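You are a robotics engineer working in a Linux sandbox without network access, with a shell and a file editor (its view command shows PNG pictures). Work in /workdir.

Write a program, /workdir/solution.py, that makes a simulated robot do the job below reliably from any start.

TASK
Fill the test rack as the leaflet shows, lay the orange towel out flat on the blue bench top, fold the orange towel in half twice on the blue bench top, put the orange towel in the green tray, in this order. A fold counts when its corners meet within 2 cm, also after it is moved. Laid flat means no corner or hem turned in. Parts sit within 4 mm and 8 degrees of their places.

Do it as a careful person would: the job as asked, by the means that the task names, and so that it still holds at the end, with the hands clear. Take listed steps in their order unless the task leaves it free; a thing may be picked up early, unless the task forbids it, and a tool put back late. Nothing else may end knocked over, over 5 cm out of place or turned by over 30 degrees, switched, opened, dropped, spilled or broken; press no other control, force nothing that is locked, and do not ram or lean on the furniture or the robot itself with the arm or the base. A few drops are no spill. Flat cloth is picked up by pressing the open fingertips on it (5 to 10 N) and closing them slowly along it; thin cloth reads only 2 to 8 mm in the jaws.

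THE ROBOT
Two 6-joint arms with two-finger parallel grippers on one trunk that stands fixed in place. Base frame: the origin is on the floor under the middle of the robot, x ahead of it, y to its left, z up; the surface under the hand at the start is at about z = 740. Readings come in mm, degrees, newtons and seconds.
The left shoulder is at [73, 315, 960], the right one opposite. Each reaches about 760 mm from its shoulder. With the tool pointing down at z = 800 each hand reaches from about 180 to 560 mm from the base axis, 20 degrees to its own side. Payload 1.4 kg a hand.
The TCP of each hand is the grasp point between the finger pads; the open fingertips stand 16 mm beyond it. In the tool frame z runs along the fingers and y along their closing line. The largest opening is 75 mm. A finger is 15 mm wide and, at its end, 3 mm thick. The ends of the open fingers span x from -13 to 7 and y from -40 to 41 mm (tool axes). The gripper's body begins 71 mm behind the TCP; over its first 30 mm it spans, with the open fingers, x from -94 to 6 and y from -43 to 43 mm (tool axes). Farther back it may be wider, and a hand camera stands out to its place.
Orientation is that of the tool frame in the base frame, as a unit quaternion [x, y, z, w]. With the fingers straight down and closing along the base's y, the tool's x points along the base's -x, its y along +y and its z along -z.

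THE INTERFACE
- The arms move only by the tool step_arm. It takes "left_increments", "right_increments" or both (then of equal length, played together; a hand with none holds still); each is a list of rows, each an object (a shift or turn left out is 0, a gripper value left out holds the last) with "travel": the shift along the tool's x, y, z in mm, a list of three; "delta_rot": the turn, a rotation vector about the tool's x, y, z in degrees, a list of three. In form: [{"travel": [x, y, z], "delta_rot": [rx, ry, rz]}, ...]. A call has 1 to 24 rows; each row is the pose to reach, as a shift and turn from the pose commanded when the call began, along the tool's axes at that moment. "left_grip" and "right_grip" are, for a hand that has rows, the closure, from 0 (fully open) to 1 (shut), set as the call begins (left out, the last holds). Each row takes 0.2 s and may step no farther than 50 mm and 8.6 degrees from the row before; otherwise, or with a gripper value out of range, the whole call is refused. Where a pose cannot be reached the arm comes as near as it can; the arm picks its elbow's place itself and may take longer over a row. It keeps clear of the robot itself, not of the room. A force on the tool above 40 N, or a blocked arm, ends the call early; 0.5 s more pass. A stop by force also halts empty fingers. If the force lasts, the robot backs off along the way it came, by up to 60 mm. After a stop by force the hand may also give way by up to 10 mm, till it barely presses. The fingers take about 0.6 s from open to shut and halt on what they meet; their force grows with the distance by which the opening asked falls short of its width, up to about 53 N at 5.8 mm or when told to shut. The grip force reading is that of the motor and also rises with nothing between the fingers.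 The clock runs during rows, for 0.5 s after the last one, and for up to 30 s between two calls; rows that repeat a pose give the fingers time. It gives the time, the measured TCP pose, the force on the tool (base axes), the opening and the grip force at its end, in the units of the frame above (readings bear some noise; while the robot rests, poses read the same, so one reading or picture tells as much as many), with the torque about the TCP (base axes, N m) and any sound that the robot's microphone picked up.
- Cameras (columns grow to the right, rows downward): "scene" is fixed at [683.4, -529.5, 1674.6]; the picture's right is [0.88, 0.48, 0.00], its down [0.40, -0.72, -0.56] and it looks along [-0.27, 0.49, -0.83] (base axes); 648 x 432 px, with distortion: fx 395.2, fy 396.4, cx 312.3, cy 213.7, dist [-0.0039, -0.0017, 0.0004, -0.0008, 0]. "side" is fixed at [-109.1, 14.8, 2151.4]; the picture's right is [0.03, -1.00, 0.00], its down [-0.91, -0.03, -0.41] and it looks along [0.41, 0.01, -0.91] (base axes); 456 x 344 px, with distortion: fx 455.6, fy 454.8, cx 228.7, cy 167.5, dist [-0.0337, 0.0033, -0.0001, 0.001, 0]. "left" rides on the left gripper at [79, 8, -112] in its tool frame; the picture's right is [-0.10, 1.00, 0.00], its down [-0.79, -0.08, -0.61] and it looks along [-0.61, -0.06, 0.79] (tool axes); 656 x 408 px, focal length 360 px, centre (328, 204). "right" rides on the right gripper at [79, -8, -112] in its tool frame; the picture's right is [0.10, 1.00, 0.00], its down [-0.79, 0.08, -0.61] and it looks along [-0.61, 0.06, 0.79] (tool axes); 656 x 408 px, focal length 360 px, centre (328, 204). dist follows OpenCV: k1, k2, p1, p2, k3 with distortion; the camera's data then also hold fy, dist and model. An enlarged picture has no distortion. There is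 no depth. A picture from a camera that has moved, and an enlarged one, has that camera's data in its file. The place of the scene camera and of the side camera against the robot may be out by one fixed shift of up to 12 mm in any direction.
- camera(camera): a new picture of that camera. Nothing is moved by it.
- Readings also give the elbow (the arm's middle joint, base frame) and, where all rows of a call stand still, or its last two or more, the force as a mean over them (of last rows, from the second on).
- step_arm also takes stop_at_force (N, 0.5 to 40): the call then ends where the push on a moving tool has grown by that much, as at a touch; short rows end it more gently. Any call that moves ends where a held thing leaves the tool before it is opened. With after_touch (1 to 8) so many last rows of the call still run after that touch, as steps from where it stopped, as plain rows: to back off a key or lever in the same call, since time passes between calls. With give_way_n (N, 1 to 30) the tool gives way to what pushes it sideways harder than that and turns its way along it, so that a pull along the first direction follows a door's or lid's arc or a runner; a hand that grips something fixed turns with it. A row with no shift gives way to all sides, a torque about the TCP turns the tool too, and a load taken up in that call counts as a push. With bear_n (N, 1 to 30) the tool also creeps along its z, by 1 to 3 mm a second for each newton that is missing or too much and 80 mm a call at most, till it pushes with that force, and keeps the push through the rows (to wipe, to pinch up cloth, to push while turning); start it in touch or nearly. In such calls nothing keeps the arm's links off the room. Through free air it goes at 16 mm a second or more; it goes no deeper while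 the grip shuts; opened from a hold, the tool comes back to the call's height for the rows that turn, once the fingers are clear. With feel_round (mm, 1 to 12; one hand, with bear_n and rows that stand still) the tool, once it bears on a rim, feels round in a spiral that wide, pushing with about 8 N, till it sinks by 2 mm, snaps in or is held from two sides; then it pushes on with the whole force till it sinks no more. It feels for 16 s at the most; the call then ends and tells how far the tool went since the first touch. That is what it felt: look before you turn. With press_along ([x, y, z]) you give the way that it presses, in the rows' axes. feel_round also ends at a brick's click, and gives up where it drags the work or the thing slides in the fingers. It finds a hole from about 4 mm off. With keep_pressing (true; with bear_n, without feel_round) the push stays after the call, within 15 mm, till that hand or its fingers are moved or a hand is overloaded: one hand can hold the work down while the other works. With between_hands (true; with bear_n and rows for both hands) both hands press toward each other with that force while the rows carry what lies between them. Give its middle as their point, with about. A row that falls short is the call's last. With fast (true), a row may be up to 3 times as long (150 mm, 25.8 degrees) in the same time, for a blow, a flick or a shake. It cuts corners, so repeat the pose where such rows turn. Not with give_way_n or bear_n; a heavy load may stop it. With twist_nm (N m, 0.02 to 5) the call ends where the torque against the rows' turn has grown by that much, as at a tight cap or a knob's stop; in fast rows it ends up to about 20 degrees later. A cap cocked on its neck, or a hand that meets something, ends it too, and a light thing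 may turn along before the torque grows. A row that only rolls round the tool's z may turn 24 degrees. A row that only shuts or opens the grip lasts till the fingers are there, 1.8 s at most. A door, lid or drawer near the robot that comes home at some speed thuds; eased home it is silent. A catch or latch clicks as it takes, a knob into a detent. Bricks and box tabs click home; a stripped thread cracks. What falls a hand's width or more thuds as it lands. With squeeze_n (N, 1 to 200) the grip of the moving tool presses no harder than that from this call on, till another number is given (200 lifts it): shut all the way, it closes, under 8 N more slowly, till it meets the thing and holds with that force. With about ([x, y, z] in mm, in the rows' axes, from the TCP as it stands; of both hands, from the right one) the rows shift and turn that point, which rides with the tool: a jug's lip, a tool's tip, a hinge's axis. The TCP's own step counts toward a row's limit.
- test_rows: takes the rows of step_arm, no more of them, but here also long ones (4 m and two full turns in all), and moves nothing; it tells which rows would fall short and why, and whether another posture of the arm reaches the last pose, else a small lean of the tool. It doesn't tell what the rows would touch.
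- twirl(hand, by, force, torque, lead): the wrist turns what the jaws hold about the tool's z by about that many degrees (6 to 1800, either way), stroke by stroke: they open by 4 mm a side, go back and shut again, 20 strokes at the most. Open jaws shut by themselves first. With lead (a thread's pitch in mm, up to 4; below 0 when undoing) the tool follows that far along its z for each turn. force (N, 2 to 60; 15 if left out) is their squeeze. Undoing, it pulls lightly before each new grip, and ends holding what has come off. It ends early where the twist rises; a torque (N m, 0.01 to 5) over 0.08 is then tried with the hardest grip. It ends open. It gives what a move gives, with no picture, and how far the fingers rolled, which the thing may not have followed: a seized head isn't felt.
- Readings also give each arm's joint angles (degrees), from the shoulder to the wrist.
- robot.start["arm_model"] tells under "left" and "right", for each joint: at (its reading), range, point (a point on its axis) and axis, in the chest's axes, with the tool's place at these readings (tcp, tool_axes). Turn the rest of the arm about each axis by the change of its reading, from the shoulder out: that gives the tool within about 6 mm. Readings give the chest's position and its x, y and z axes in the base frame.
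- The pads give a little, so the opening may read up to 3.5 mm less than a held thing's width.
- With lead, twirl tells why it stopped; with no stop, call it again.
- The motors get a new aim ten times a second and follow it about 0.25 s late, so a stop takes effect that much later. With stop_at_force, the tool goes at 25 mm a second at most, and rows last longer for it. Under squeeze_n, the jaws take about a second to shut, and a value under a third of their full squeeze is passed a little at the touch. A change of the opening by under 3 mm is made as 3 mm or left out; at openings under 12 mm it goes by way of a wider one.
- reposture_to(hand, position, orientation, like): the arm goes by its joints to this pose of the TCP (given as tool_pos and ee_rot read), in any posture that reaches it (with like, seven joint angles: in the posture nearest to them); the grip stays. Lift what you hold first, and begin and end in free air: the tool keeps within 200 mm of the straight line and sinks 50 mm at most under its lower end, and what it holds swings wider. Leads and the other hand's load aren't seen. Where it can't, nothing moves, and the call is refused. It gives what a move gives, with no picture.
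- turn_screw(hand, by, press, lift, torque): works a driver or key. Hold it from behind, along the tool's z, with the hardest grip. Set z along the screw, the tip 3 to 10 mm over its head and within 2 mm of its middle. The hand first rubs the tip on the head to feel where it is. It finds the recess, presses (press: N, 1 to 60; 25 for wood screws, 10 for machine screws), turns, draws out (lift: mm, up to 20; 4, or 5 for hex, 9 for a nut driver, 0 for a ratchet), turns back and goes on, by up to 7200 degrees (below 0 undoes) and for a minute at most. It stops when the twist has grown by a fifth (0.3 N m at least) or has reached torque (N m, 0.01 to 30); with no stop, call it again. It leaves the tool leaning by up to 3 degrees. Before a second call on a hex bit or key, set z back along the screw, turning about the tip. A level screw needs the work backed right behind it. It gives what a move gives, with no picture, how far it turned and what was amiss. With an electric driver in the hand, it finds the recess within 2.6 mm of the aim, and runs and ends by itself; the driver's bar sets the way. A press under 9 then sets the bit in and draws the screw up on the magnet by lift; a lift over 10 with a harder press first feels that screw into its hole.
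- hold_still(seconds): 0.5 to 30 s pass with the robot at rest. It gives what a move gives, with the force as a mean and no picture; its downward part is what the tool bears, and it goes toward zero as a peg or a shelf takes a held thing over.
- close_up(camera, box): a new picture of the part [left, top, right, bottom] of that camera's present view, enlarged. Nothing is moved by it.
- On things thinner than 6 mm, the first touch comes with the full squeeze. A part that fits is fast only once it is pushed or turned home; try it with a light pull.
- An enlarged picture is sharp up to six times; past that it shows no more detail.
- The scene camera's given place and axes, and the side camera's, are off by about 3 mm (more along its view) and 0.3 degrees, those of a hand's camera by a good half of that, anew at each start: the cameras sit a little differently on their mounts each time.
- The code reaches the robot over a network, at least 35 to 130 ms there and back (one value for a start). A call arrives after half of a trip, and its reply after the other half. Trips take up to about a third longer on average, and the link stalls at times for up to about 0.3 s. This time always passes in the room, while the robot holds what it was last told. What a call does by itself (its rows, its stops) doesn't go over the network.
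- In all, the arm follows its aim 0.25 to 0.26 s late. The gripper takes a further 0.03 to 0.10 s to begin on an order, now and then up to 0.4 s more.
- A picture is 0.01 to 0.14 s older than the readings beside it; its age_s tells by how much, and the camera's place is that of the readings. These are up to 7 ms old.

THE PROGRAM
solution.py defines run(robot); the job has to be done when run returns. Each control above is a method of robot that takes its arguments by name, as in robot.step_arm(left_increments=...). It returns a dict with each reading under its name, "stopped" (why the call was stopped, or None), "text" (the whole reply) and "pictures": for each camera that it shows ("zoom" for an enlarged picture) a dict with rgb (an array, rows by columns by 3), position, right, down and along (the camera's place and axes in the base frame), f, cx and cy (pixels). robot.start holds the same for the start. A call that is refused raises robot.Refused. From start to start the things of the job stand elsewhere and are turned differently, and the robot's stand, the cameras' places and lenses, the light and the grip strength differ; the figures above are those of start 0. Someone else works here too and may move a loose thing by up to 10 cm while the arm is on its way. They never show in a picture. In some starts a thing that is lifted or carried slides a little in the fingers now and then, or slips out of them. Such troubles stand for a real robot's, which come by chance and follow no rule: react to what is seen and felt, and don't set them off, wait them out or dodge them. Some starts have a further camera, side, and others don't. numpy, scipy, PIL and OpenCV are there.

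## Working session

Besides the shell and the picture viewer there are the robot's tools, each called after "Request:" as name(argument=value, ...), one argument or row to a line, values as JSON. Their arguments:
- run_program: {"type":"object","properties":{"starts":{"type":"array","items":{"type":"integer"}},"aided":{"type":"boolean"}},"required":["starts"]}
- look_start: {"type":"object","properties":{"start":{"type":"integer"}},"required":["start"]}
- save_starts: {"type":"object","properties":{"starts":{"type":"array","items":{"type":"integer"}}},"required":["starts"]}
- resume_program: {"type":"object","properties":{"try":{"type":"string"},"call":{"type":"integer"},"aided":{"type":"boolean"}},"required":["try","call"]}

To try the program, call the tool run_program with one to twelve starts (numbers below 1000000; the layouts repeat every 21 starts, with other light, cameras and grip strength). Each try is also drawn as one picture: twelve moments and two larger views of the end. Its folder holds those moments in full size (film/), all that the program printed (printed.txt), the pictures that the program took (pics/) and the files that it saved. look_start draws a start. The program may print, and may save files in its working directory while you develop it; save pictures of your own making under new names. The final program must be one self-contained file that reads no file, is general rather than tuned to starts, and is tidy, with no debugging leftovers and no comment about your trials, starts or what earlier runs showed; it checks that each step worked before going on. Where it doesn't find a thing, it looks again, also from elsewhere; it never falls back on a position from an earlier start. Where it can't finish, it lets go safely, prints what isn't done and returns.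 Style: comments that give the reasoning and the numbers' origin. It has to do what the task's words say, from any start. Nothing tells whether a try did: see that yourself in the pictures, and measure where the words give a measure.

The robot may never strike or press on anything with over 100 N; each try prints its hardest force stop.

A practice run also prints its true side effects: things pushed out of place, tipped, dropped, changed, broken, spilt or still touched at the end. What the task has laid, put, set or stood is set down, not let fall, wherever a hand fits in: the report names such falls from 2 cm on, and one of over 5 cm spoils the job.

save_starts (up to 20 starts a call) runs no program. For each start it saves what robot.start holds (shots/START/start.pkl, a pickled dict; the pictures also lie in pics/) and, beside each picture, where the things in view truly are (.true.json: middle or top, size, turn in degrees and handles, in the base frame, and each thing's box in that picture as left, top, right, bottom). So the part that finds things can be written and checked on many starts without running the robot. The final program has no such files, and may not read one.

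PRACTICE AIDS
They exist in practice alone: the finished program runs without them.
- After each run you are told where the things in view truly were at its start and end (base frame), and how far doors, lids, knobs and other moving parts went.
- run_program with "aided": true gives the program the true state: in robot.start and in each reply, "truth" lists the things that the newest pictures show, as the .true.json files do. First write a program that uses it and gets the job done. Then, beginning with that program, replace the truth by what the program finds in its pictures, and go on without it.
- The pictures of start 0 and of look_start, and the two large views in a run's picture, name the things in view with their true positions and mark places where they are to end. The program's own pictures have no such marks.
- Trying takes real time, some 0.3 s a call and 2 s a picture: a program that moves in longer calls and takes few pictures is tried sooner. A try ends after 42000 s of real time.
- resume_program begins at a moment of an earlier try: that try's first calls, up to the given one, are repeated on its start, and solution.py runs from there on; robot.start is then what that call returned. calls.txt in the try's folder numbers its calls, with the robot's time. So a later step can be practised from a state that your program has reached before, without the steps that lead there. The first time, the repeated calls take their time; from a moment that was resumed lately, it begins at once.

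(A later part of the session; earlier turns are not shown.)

```bash
cd /workdir/tools; cat i2.py; python3 i2.py 034; python3 i2.py 017; grep -h "CHECKPOINT" ../runs/034_start128/say.txt ../runs/017_start115/say.txt; ls ../runs/017_start115 ../runs/034_start128 | head -40
```

```text
import re,glob,numpy as np,sys
np.set_printoptions(precision=0,suppress=True)
def arr(s): return np.array(eval(s),float)
for r in sorted(glob.glob('/workdir/runs/'+sys.argv[1]+'*')):
    L=open(r+'/say.txt').read().split('\n')
    for i,l in enumerate(L):
        if 'STEP the first fold' in l:
            blk=L[i:i+40]; hs=[x for x in blk if '] hem ' in x][:6]; sn=[x for x in blk if 'snap fold1' in x]
            if not sn: continue
            T=arr(hs[0].split('true ')[1]); c=arr(sn[0][sn[0].find('[['):sn[0].find(']]')+2]); w=[x for x in blk if 'closed' in x][0]
            pr=[x for x in blk if 'press' in x][0]
            out=[]
            for k,h in ((1,'L'),(4,'R')):
                a,b=[np.array(v.split(),float) for v in re.findall(r'\[([-\d. ]+)\]',hs[k].split('hem')[1].split('bow')[0])]
                ia,ib=[np.linalg.norm(T[:,:2]-p,axis=1).argmin() for p in (a,b)]
                near,far=(ia,ib) if T[ia,0]<T[ib,0] else (ib,ia)
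                out.append(f"{h} len {np.linalg.norm(T[ia]-T[ib]):.0f} seen-true {((a+b)/2-(T[ia]+T[ib])[:2]/2)} bow {hs[k].split('bow')[1].split()[0]:>3} T-B {(c[near]-c[far])}")
            print(r[-3:],l.split()[-2:],' | '.join(out),re.findall(r"', ([\d.]+),",w))
126 ['3', '0'] L len 278 seen-true [-4. -1.] bow  -4 T-B [-13.  -1.   4.] | R len 277 seen-true [2. 3.] bow  -2 T-B [-25. -14.  18.] ['3.9', '4.2']
128 ['3', '16'] L len 271 seen-true [-6. -4.] bow  -7 T-B [-9.  9.  6.] | R len 272 seen-true [-2. 18.] bow -18 T-B [-9.  8.  8.] ['4.3', '3.7']
129 ['6', '9'] L len 278 seen-true [-3. -1.] bow  -2 T-B [-10. -12.   6.] | R len 278 seen-true [-2. 14.] bow  -9 T-B [29. -8. 10.] ['4.2', '4.1']
130 ['6', '9'] L len 275 seen-true [-6. -1.] bow  -2 T-B [25.  2.  6.] | R len 278 seen-true [-2. 15.] bow -13 T-B [27.  4.  7.] ['3.9', '4.3']
131 ['6', '16'] L len 268 seen-true [-4. -2.] bow  -2 T-B [-9. -6.  8.] | R len 273 seen-true [ 1. 21.] bow -14 T-B [26. -3. 14.] ['4.0', '3.8']
132 ['6', '9'] L len 272 seen-true [-5. -2.] bow   3 T-B [27.  2.  8.] | R len 273 seen-true [-1. 17.] bow -14 T-B [25.  3. 11.] ['6.5', '8.2']
133 ['6', '9'] L len 279 seen-true [-0. -1.] bow  -3 T-B [ -9. -12.   4.] | R len 275 seen-true [-0. 14.] bow -13 T-B [33. -8. 12.] ['4.1', '6.3']
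134 ['3', '0'] L len 262 seen-true [ 0. -2.] bow   2 T-B [-8. -8.  9.] | R len 272 seen-true [-5.  6.] bow   2 T-B [ 5. -4. 10.] ['4.2', '5.1']
135 ['3', '16'] L len 278 seen-true [ -3. -11.] bow -11 T-B [-10.   3.   4.] | R len 278 seen-true [-4. 19.] bow -16 T-B [18.  5.  7.] ['4.1', '5.4']
136 ['6', '16'] L len 277 seen-true [-6. -2.] bow  -6 T-B [26. 15.  2.] | R len 277 seen-true [-2. 27.] bow -20 T-B [ 7. 19.  8.] ['3.8', '4.5']
137 ['3', '0'] L len 273 seen-true [-6. -2.] bow  -2 T-B [ -6. -12.   4.] | R len 274 seen-true [-1.  3.] bow  -4 T-B [ 29. -11.   9.] ['4.3', '4.3']
[298 567s] CHECKPOINT racked
[403 787s] CHECKPOINT flat
[429 846s] CHECKPOINT fold1
[452 890s] CHECKPOINT fold2
[481 949s] CHECKPOINT tray
[80 171s] CHECKPOINT racked
[146 304s] CHECKPOINT flat
[175 360s] CHECKPOINT fold1
[195 398s] CHECKPOINT fold2
../runs/017_start115:
calls.txt
cp146.pkl
cp175.pkl
cp195.pkl
cp80.pkl
film
film.png
log.pkl
pics
printed.txt
say.txt
solution.py

../runs/034_start128:
calls.txt
cp298.pkl
cp403.pkl
cp429.pkl
cp452.pkl
cp481.pkl
film
film.png
log.pkl
pics
printed.txt
say.txt
solution.py
```

```bash
cd /workdir; cat src/50_bench.py
```

```text
# ---------------------------------------------------------------- the bench

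CELL = 5.0
CELLS = grid((100, 1100), (-750, 950), CELL)    # the map covers more than the arms reach
PARKED = {hand: (np.array([230.0, 560 * side, 1000]), tool_axes(55 * side)) for hand, side in SIDE.items()}
RACK_BOX = np.array([[*-RACK_HALF, BENCH_Z - RACK_TOP], [*RACK_HALF, 0]])
RACK_CORNERS = flat(RACK_HALF * [(-1, -1), (-1, 1), (1, 1), (1, -1)], 0)
TRAY_HALF, TRAY_TOP = np.array([100.0, 125.0]), BENCH_Z + 30    # measured in pictures
LEAFLET_HEIGHT, LEAFLET_SLOPE = 275.0, 0.2   # it stands like a tent, its front leaning back


def cell_of(points):
    index = np.rint((np.asarray(points)[..., :2] - CELLS[0, 0]) / CELL).astype(int)
    return tuple(np.moveaxis(np.clip(index, 0, np.array(CELLS.shape[:2]) - 1), -1, 0))


def largest_patch(mask):
    labels, count = ndimage.label(mask)
    return labels == np.bincount(labels.ravel(), minlength=2)[1:].argmax() + 1


def on_map(picture, colour, z=BENCH_Z):
    """The cells at which a picture shows this colour, at the height z."""
    points = flat(CELLS, z)
    return (sample(picture.colours[colour], picture.project(points)) > 0.5) & picture.sees(points)


@functools.cache
def viewpoints(hand):
    """Poses above the bench from which a hand may look at it."""
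    poses = [(at_height(shoulder(hand) + radius * rot_z(swing_angle)[:, 0], z), tool_axes(swing_angle + roll, lean))
             for swing_angle in SIDE[hand] * np.arange(-70, 51, 12) for radius in (230, 300, 370, 440, 510)
             for z in (900, 960, 1020, 1090) for roll in range(-90, 91, 30) for lean in (0, 15, 30, 45)]
    poses = [pose for pose in poses if within_range(joints_for(hand, pose), 6) and joints_for(hand, pose)[1] > -25]
    return np.array([pose[0] for pose in poses]), np.array([pose[1] for pose in poses])


class Bench:
    """What is known of the things on the bench, and moves that keep off them."""

    def __init__(self, rig):
        self.rig = rig
        self.rack = None
        self.items = []         # standing loose
        self.racked = {}        # by their holes, with their poses in the rack's frame
        self.tray = None        # the pose of its middle, half its sides, the thickness of its wall
        # The pose of the middle of the leaflet's front foot, and half its width.
        # Until the far part of the bench has been seen, all of it counts as taken.
        self.leaflet = (np.array([570, 0, BENCH_Z]), np.eye(3)), 900
        self.blue, self.green, self.towel = np.zeros((3,) + CELLS.shape[:2], bool)

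    # -- looking

    @property
    def top(self):
        """The cells of the bench top: the hull of the blue that has been seen."""
        cells = np.argwhere(largest_patch(ndimage.binary_opening(self.blue, iterations=3)))
        top = np.zeros(self.blue.shape, np.uint8)
        return cv2.fillConvexPoly(top, cv2.convexHull(np.int32(cells[:, ::-1])), 1) > 0

    def note_furniture(self, picture):
        """Add a picture to the maps of the bench, the tray and the towel."""
        self.blue |= on_map(picture, "bench")
        self.green |= on_map(picture, "green", BENCH_Z + 3) & on_map(picture, "green", TRAY_TOP - 3)
        self.towel = (self.towel | on_map(picture, "orange")) & ~on_map(picture, "bench")
        if self.green.sum() * CELL ** 2 > 10000:
            cells = CELLS[largest_patch(self.green)]
            self.tray = (flat(cells.min(0) + cells.max(0), 2 * BENCH_Z) / 2, np.eye(3)), np.ptp(cells, axis=0) / 2 + CELL, np.inf

    def tray_distance(self, points):
        pose, half, wall = self.tray
        beside = abs(placed(inverse(pose), points)[..., :2]) - half
        beside = np.maximum(norm(np.maximum(beside, 0)), -beside.max(-1) - wall)
        return np.hypot(beside, np.maximum(points[..., 2] - TRAY_TOP, 0))

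    def place_leaflet(self):
        """The leaflet stands on the largest part of the top that no picture shows bare."""
        covered = self.top & ~ndimage.binary_opening(self.blue) & ~ndimage.binary_dilation(self.towel | self.green)
        covered = largest_patch(ndimage.binary_opening(covered & (CELLS[..., 0] > 450), iterations=5))
        if covered.any():
            front = CELLS[covered.argmax(0), range(covered.shape[1])][covered.any(0)]
            axes = rot_z(-np.degrees(np.arctan(np.median(np.divide(*(front[10:] - front[:-10]).T)))))
            local = flat(CELLS[covered]) @ axes
            foot = local[local[:, 0] < local[:, 0].min() + 100]
            low, high = foot.min(0) - CELL, foot.max(0) + CELL
            self.leaflet = (axes @ [low[0], (low[1] + high[1]) / 2, BENCH_Z], axes), (high[1] - low[1]) / 2 + 10

    def leaflet_distance(self, points):
        local = placed(inverse(self.leaflet[0]), points)
        local[..., 0] -= LEAFLET_SLOPE * np.maximum(local[..., 2], 0)
        return box_distance(local, np.array([[0, -self.leaflet[1], -99], [999, self.leaflet[1], LEAFLET_HEIGHT]]))

    def note_items(self, picture):
        """Bring the list of loose items up to date; returns those in this picture."""
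        near = (norm(flat(CELLS) - picture.pose[0]) < 2.0 * (picture.pose[0][2] - BENCH_Z)) & picture.sees(flat(CELLS, 775))
        near &= ndimage.binary_dilation(self.top, iterations=2)
        if not near.any():
            return []
        found = find_items(picture, grid(*zip(CELLS[near].min(0), CELLS[near].max(0) + CELL), 2.5))
        found = [item for item in found if near[cell_of(item.place)]
                 and box_distance(placed(inverse(self.rack), item.place), RACK_BOX) > 5]

        def stale(old):
            axis = old.place + np.outer([0.5, 0.9], old.kind.height * UP)
            gone = (sample(picture.colours["bench"], picture.project([axis])) > 0.5) & picture.sees(axis[None])
            return gone.all() or any(norm(new.place - old.place) < 18 or old.kind is new.kind is not VIAL
                                     for new in found)

        self.items = [old for old in self.items if not stale(old)] + found
        return found

    def views(self, hand, points, farthest, flattest):
        """For each of the hand's viewpoints, which of the points it shows from
        no farther than `farthest` and no flatter than the angle `flattest`."""
        arm, (places, axes) = self.rig.arms[hand], viewpoints(hand)
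        rays = points - (places + axes @ arm.true_mount[0])[:, None]
        pixels = arm.view.project(rays @ (axes @ arm.true_mount[1]), (np.zeros(3), np.eye(3)))
        return (arm.view.shows(pixels, 15) & (sample(arm.view.hidden, pixels) == 0) & (norm(rays) < farthest)
                & (-unit(rays)[..., 2] > np.sin(np.radians(flattest))))

    def go_to_view(self, hand, scores):
        """Go to the best of the hand's viewpoints that is clear; returns its number."""
        places, axes = viewpoints(hand)
        for best in np.argsort(-scores)[:min(400, (scores > 0).sum())]:
            pose = places[best], axes[best]
            if self.rig.arms[hand].reaches(pose, 2) and self.room(hand, pose) > 35:
                self.travel(hand, pose, MAX_OPENING)
                return best
        return None

    def scan(self, hand, points, farthest, flattest, count):
        """Pictures from up to `count` viewpoints that between them show the points."""
        seen, wanted = self.views(hand, points, farthest, flattest), np.ones(len(points))
        for _ in range(count):
            distance = norm(viewpoints(hand)[0] - self.rig.arms[hand].goal[0])
            best = self.go_to_view(hand, seen @ wanted - 1.5 - distance / 100)
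            if best is None:
                return
            yield self.rig.look(hand)
            wanted[seen[best]] *= 0.15      # a thing at the picture's border may have been missed

    def survey(self, hand, done):
        """Look over the part of the bench within the hand's reach, view by
        view, until done() or all has been seen."""
        within = (norm(CELLS - shoulder(hand)[:2]) < 640) & (CELLS[..., 1] * SIDE[hand] > -60)
        points = flat(CELLS[::6, ::6][(self.top & within)[::6, ::6]], BENCH_Z + 30)
        for picture in self.scan(hand, points, 560, 42, 8):
            note("survey")  # DEV
            self.note_furniture(picture)
            self.note_items(picture)
            if done():
                return

    def find(self, kind):
        """The items of a kind, nearest the rack first; they are searched for if none is known."""
        def known():
            return [item for item in self.items if item.kind is kind]

        for hand in ("left", "right", "left"):
            if not known():
                self.park(OTHER[hand])
                self.survey(hand, known)
        if not known():
            raise Trouble(f"no {kind.name} is to be seen")
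        return sorted(known(), key=lambda item: norm(item.place - self.rack[0]))

    def see_rack(self, picture, rack=None):
        """The rack's pose as a hand's picture shows it, or None if it is not
        about where it is expected."""
        rack, view, held = rack or self.rack, picture.copy(), self.rig.arms[picture.camera].held
        frames = [(rack, item) for item in self.racked.values()]
        for frame, item in frames + ([] if held is None else [(self.rig.arms[picture.camera].pose, held)]):
            for part in item.kind.parts:
                view.hide(placed(compose(frame, item.pose), part), 0.5)
        rack, good = fit_rack(view, rack, (6, 3, 1.2), (6, 6, 2, 0.4, 0.4, 1))
        seen = view.sees(placed(rack, [RACK_POINTS])).sum()
        say("  rack", good.sum(), seen, rack[0] - self.rack[0])  # DEV
        return rack if good.sum() > max(25, 0.45 * seen) else None

    def shows_home(self, picture, rack, hole):
        """Whether the picture shows the top of a racked item where it belongs,
        by its outline and its colour; over an empty hole each is half right at most."""
        kind, pose = self.racked[hole].kind, compose(rack, self.racked[hole].pose)
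        pose, quality = fit_item(picture, kind.top, pose, [1.5, 1.5, 0.5, 0, 0, 0], (3, 2, 1))
        colour, (marks, _) = next(iter(kind.marks.items()))
        marks = placed((pose[0], rot_z(heading(picture.pose[0] - pose[0]))), [m for m in marks if m[2] > 30])
        marked = sample(picture.colours[colour], picture.project([marks])).mean()
        say("racked", kind.name, round(quality, 2), round(marked, 2))  # DEV
        return quality + 0.5 * marked > 0.88

    def review_rack(self):
        """Look at the rack from above, since it may have been moved, and strike
        off the items that two pictures do not show home in it."""
        self.park("left")
        around = placed(self.rack, np.concatenate([RACK_CORNERS * size for size in ([1, 1, 1], [3.5, 1, 1], [1, 2.1, 1])]))
        shown = self.views("right", around, 600, 45).sum(1).astype(float)
        doubted, looks = list(self.racked), 0
        for _ in range(5):
            best = self.go_to_view("right", shown)
            if best is None:
                break
            shown[norm(viewpoints("right")[0] - viewpoints("right")[0][best]) < 80] = 0
            picture = self.rig.look("right")
            note("review")  # DEV
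            guess = self.rack
            for reach, turn_reach, step in ((130, 40, 4), (15, 6, 2)):
                _, guess = match_rack(picture, *(guess[0][:2, None] + [-reach, reach]),
                                      heading(guess[1][:, 0]) + np.linspace(-turn_reach, turn_reach, 11), step)
            rack = self.see_rack(picture, guess)
            if rack is not None:
                self.rack = flat(rack[0], RACK_TOP), rot_z(heading(rack[1][:, 0]))
                self.note_furniture(picture)
                self.note_items(picture)
                doubted, looks = [hole for hole in doubted if not self.shows_home(picture, rack, hole)], looks + 1
                if not doubted or looks == 2:
                    self.racked = {hole: item for hole, item in self.racked.items() if hole not in doubted}
                    return
        raise Trouble("the rack is not to be seen")

    # -- moving

    def distance(self, points, skip=None):
        """How near the points come to the things on the bench."""
        near = [self.leaflet_distance(points)]
        if self.tray is not None:
            near.append(self.tray_distance(points))
        if self.rack is not None:
            in_rack = placed(inverse(self.rack), points)
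            near += [box_distance(in_rack, RACK_BOX) + 15] + [item.distance(in_rack) for item in self.racked.values()]
        near += [item.distance(points) for item in self.items
                 if item is not skip and norm(item.place[:2] - points[0, :2]) < 250]
        return np.min(near)

    def room(self, hand, pose, opening=MAX_OPENING, skip=None):
        """The hand's distance from all that it must not touch.  The robot
        keeps it off its own body by the readings, so these count too."""
        points = hand_points(opening)
        as_read = placed(forward(hand, self.rig.arms[hand].reading_for(pose)), points)
        points = placed(pose, points)
        return min(self.distance(points, skip), points[:, 2].min() - BENCH_Z + 10,
                   body_distance(hand, np.concatenate([points, as_read])).min() - 8,
                   arms_apart({hand: pose, OTHER[hand]: self.rig.arms[OTHER[hand]].goal}) - 10)

    def travel(self, hand, goal, opening=None):
        """Go up, across and down to the goal, as low as keeps the hand and its
        item well clear of things; what slips out then has not far to fall."""
        arm = self.rig.arms[hand]
        start, width = arm.goal, round(max(arm.width, opening or 0))
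        heap = BENCH_Z + 80 * ndimage.binary_dilation(self.towel & self.top, iterations=3) if self.blue.any() else None

        load = [] if arm.held is None else [placed(arm.held.pose, arm.held.kind.parts[0])]

        def room(pose):
            points = placed(pose, np.concatenate(load + [hand_points(width)]))
            above = np.inf if heap is None else (points[:, 2] - heap[cell_of(points)]).min() + 8
            return min(self.room(hand, pose, width), self.distance(points), above)

        best = -np.inf, None
        for floor in np.arange(min(start[0][2], goal[0][2]), 1031, 15):
            ends = [(at_height(point, max(point[2], floor)), axes) for point, axes in (start, goal)]
            across = [ends[0]] + swing(hand, *ends)
            dense = [blend(a, b, part) for a, b in zip(across, across[1:]) for part in (0.33, 0.67, 1)]
            least = min(map(room, dense)) if all(arm.reaches(pose, -4) for pose in across) else -1
            if least > best[0] + 1:
                best = least, across
            if least > 20:
                break
        path = [start]
        for pose in best[1] + [goal]:
            if norm(pose[0] - path[-1][0]) + norm(turn_of(pose[1] @ path[-1][1].T)) > 0.01:
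                path += line(path[-1], pose, 48)
        grip = {} if opening is None else {f"{hand}_grip": 1 - opening / MAX_OPENING}
        self.rig.play({hand: eased(path)[1:] if len(path) > 1 else path}, not arm.astray, **grip)
        if arm.astray:
            self.rig.jump(hand, goal)

    def park(self, hand):
        if norm(self.rig.arms[hand].goal[0] - PARKED[hand][0]) > 40:
            self.travel(hand, PARKED[hand])

    # -- getting ready

    def find_rack(self):
        """Look for the rack with the fixed cameras, then with the hands."""
        def pictures():
            yield from map(self.rig.look, self.rig.fixed)
            for hand in ("right", "left"):
                self.park(OTHER[hand])
                points = grid((200, 560), (-20, 520), 30).reshape(-1, 2) * [1, SIDE[hand]]
                yield from self.scan(hand, flat(points, RACK_TOP), 600, 35, 6)

        for picture in pictures():
            _, rack = match_rack(picture, (180, 700), (-650, 650), range(0, 360, 12), 5)
            closer = self.rig.look(picture.camera, placed(rack, RACK_CORNERS * 2))
            for turned in (0, 180):     # from afar its two ends look much alike
                guess = rack[0], rot_z(turned) @ rack[1]
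                score, guess = match_rack(closer, *(rack[0][:2, None] + [-30, 30]),
                                          heading(guess[1][:, 0]) + np.arange(-9, 10, 3), 2.5)
                if score > 0.6:
                    return guess
        raise Trouble("the rack is nowhere to be seen")

    def get_ready(self):
        """Find the rack, calibrate on it and map the bench."""
        rig = self.rig
        for hand in SIDE:
            rig.jump(hand, PARKED[hand])
        self.rack = self.find_rack()
        sightings, fingertips, pictures = [], [], []

        def keep(picture):
            pictures.append(picture)
            if picture.camera in SIDE:
                tips = find_fingertips(picture, picture.project(FINGERTIPS, rig.arms[picture.camera].mount))
                fingertips.extend([] if tips is None else [(picture, tips)])

        def sight(camera):
            whole = rig.look(camera)
            keep(whole)
            small = whole.pixel_size(self.rack[0]) > 1.2
            sighting = sight_rack(rig.look(camera, placed(self.rack, RACK_CORNERS * [3, 1.8, 0])) if small else whole,
                                  self.rack)
            note("rack", ok=sighting is not None)  # DEV
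            if sighting is not None:
                sightings.append(sighting)
                self.rack = calibrate(rig, self.rack, sightings, fingertips)
            return sighting is not None

        for hand in SIDE:
            keep(Picture(hand, rig.robot.start["pictures"][hand]))
        for camera in rig.fixed:
            sight(camera)
        for hand in ("right", "left"):
            self.park(OTHER[hand])
            shown = self.views(hand, placed(self.rack, RACK_CORNERS * 1.1), 680, 27).all(1)
            postures = np.array([joints_for(hand, pose) for pose in zip(*viewpoints(hand))])
            # Postures far apart tell the joints' offsets from each other.
            novelty, count = 1000 - norm(viewpoints(hand)[0] - self.rack[0]), 0
            for _ in range(8):
                best = self.go_to_view(hand, shown * novelty)
                count += best is not None and sight(hand)
                if best is None or count == 4:
                    break
                novelty = np.minimum(novelty, norm((postures - postures[best]) * [1, 1, 1, 1, 1, 0.6]))
            if count < 2:
                raise Trouble(f"the {hand} hand's camera does not make out the rack")
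            if not any(picture.camera == hand for picture, _ in fingertips):
                # They stand out against the bare bench beside the rack.
                self.travel(hand, (flat(self.rack[0] + [0, 160, 0], BENCH_Z + 150), tool_axes(-30 * SIDE[hand])))
                keep(rig.look(hand))
                self.rack = calibrate(rig, self.rack, sightings, fingertips)
        for picture in pictures[len(SIDE):] + pictures[:len(SIDE)]:
            self.note_furniture(rig.place_picture(picture))
```

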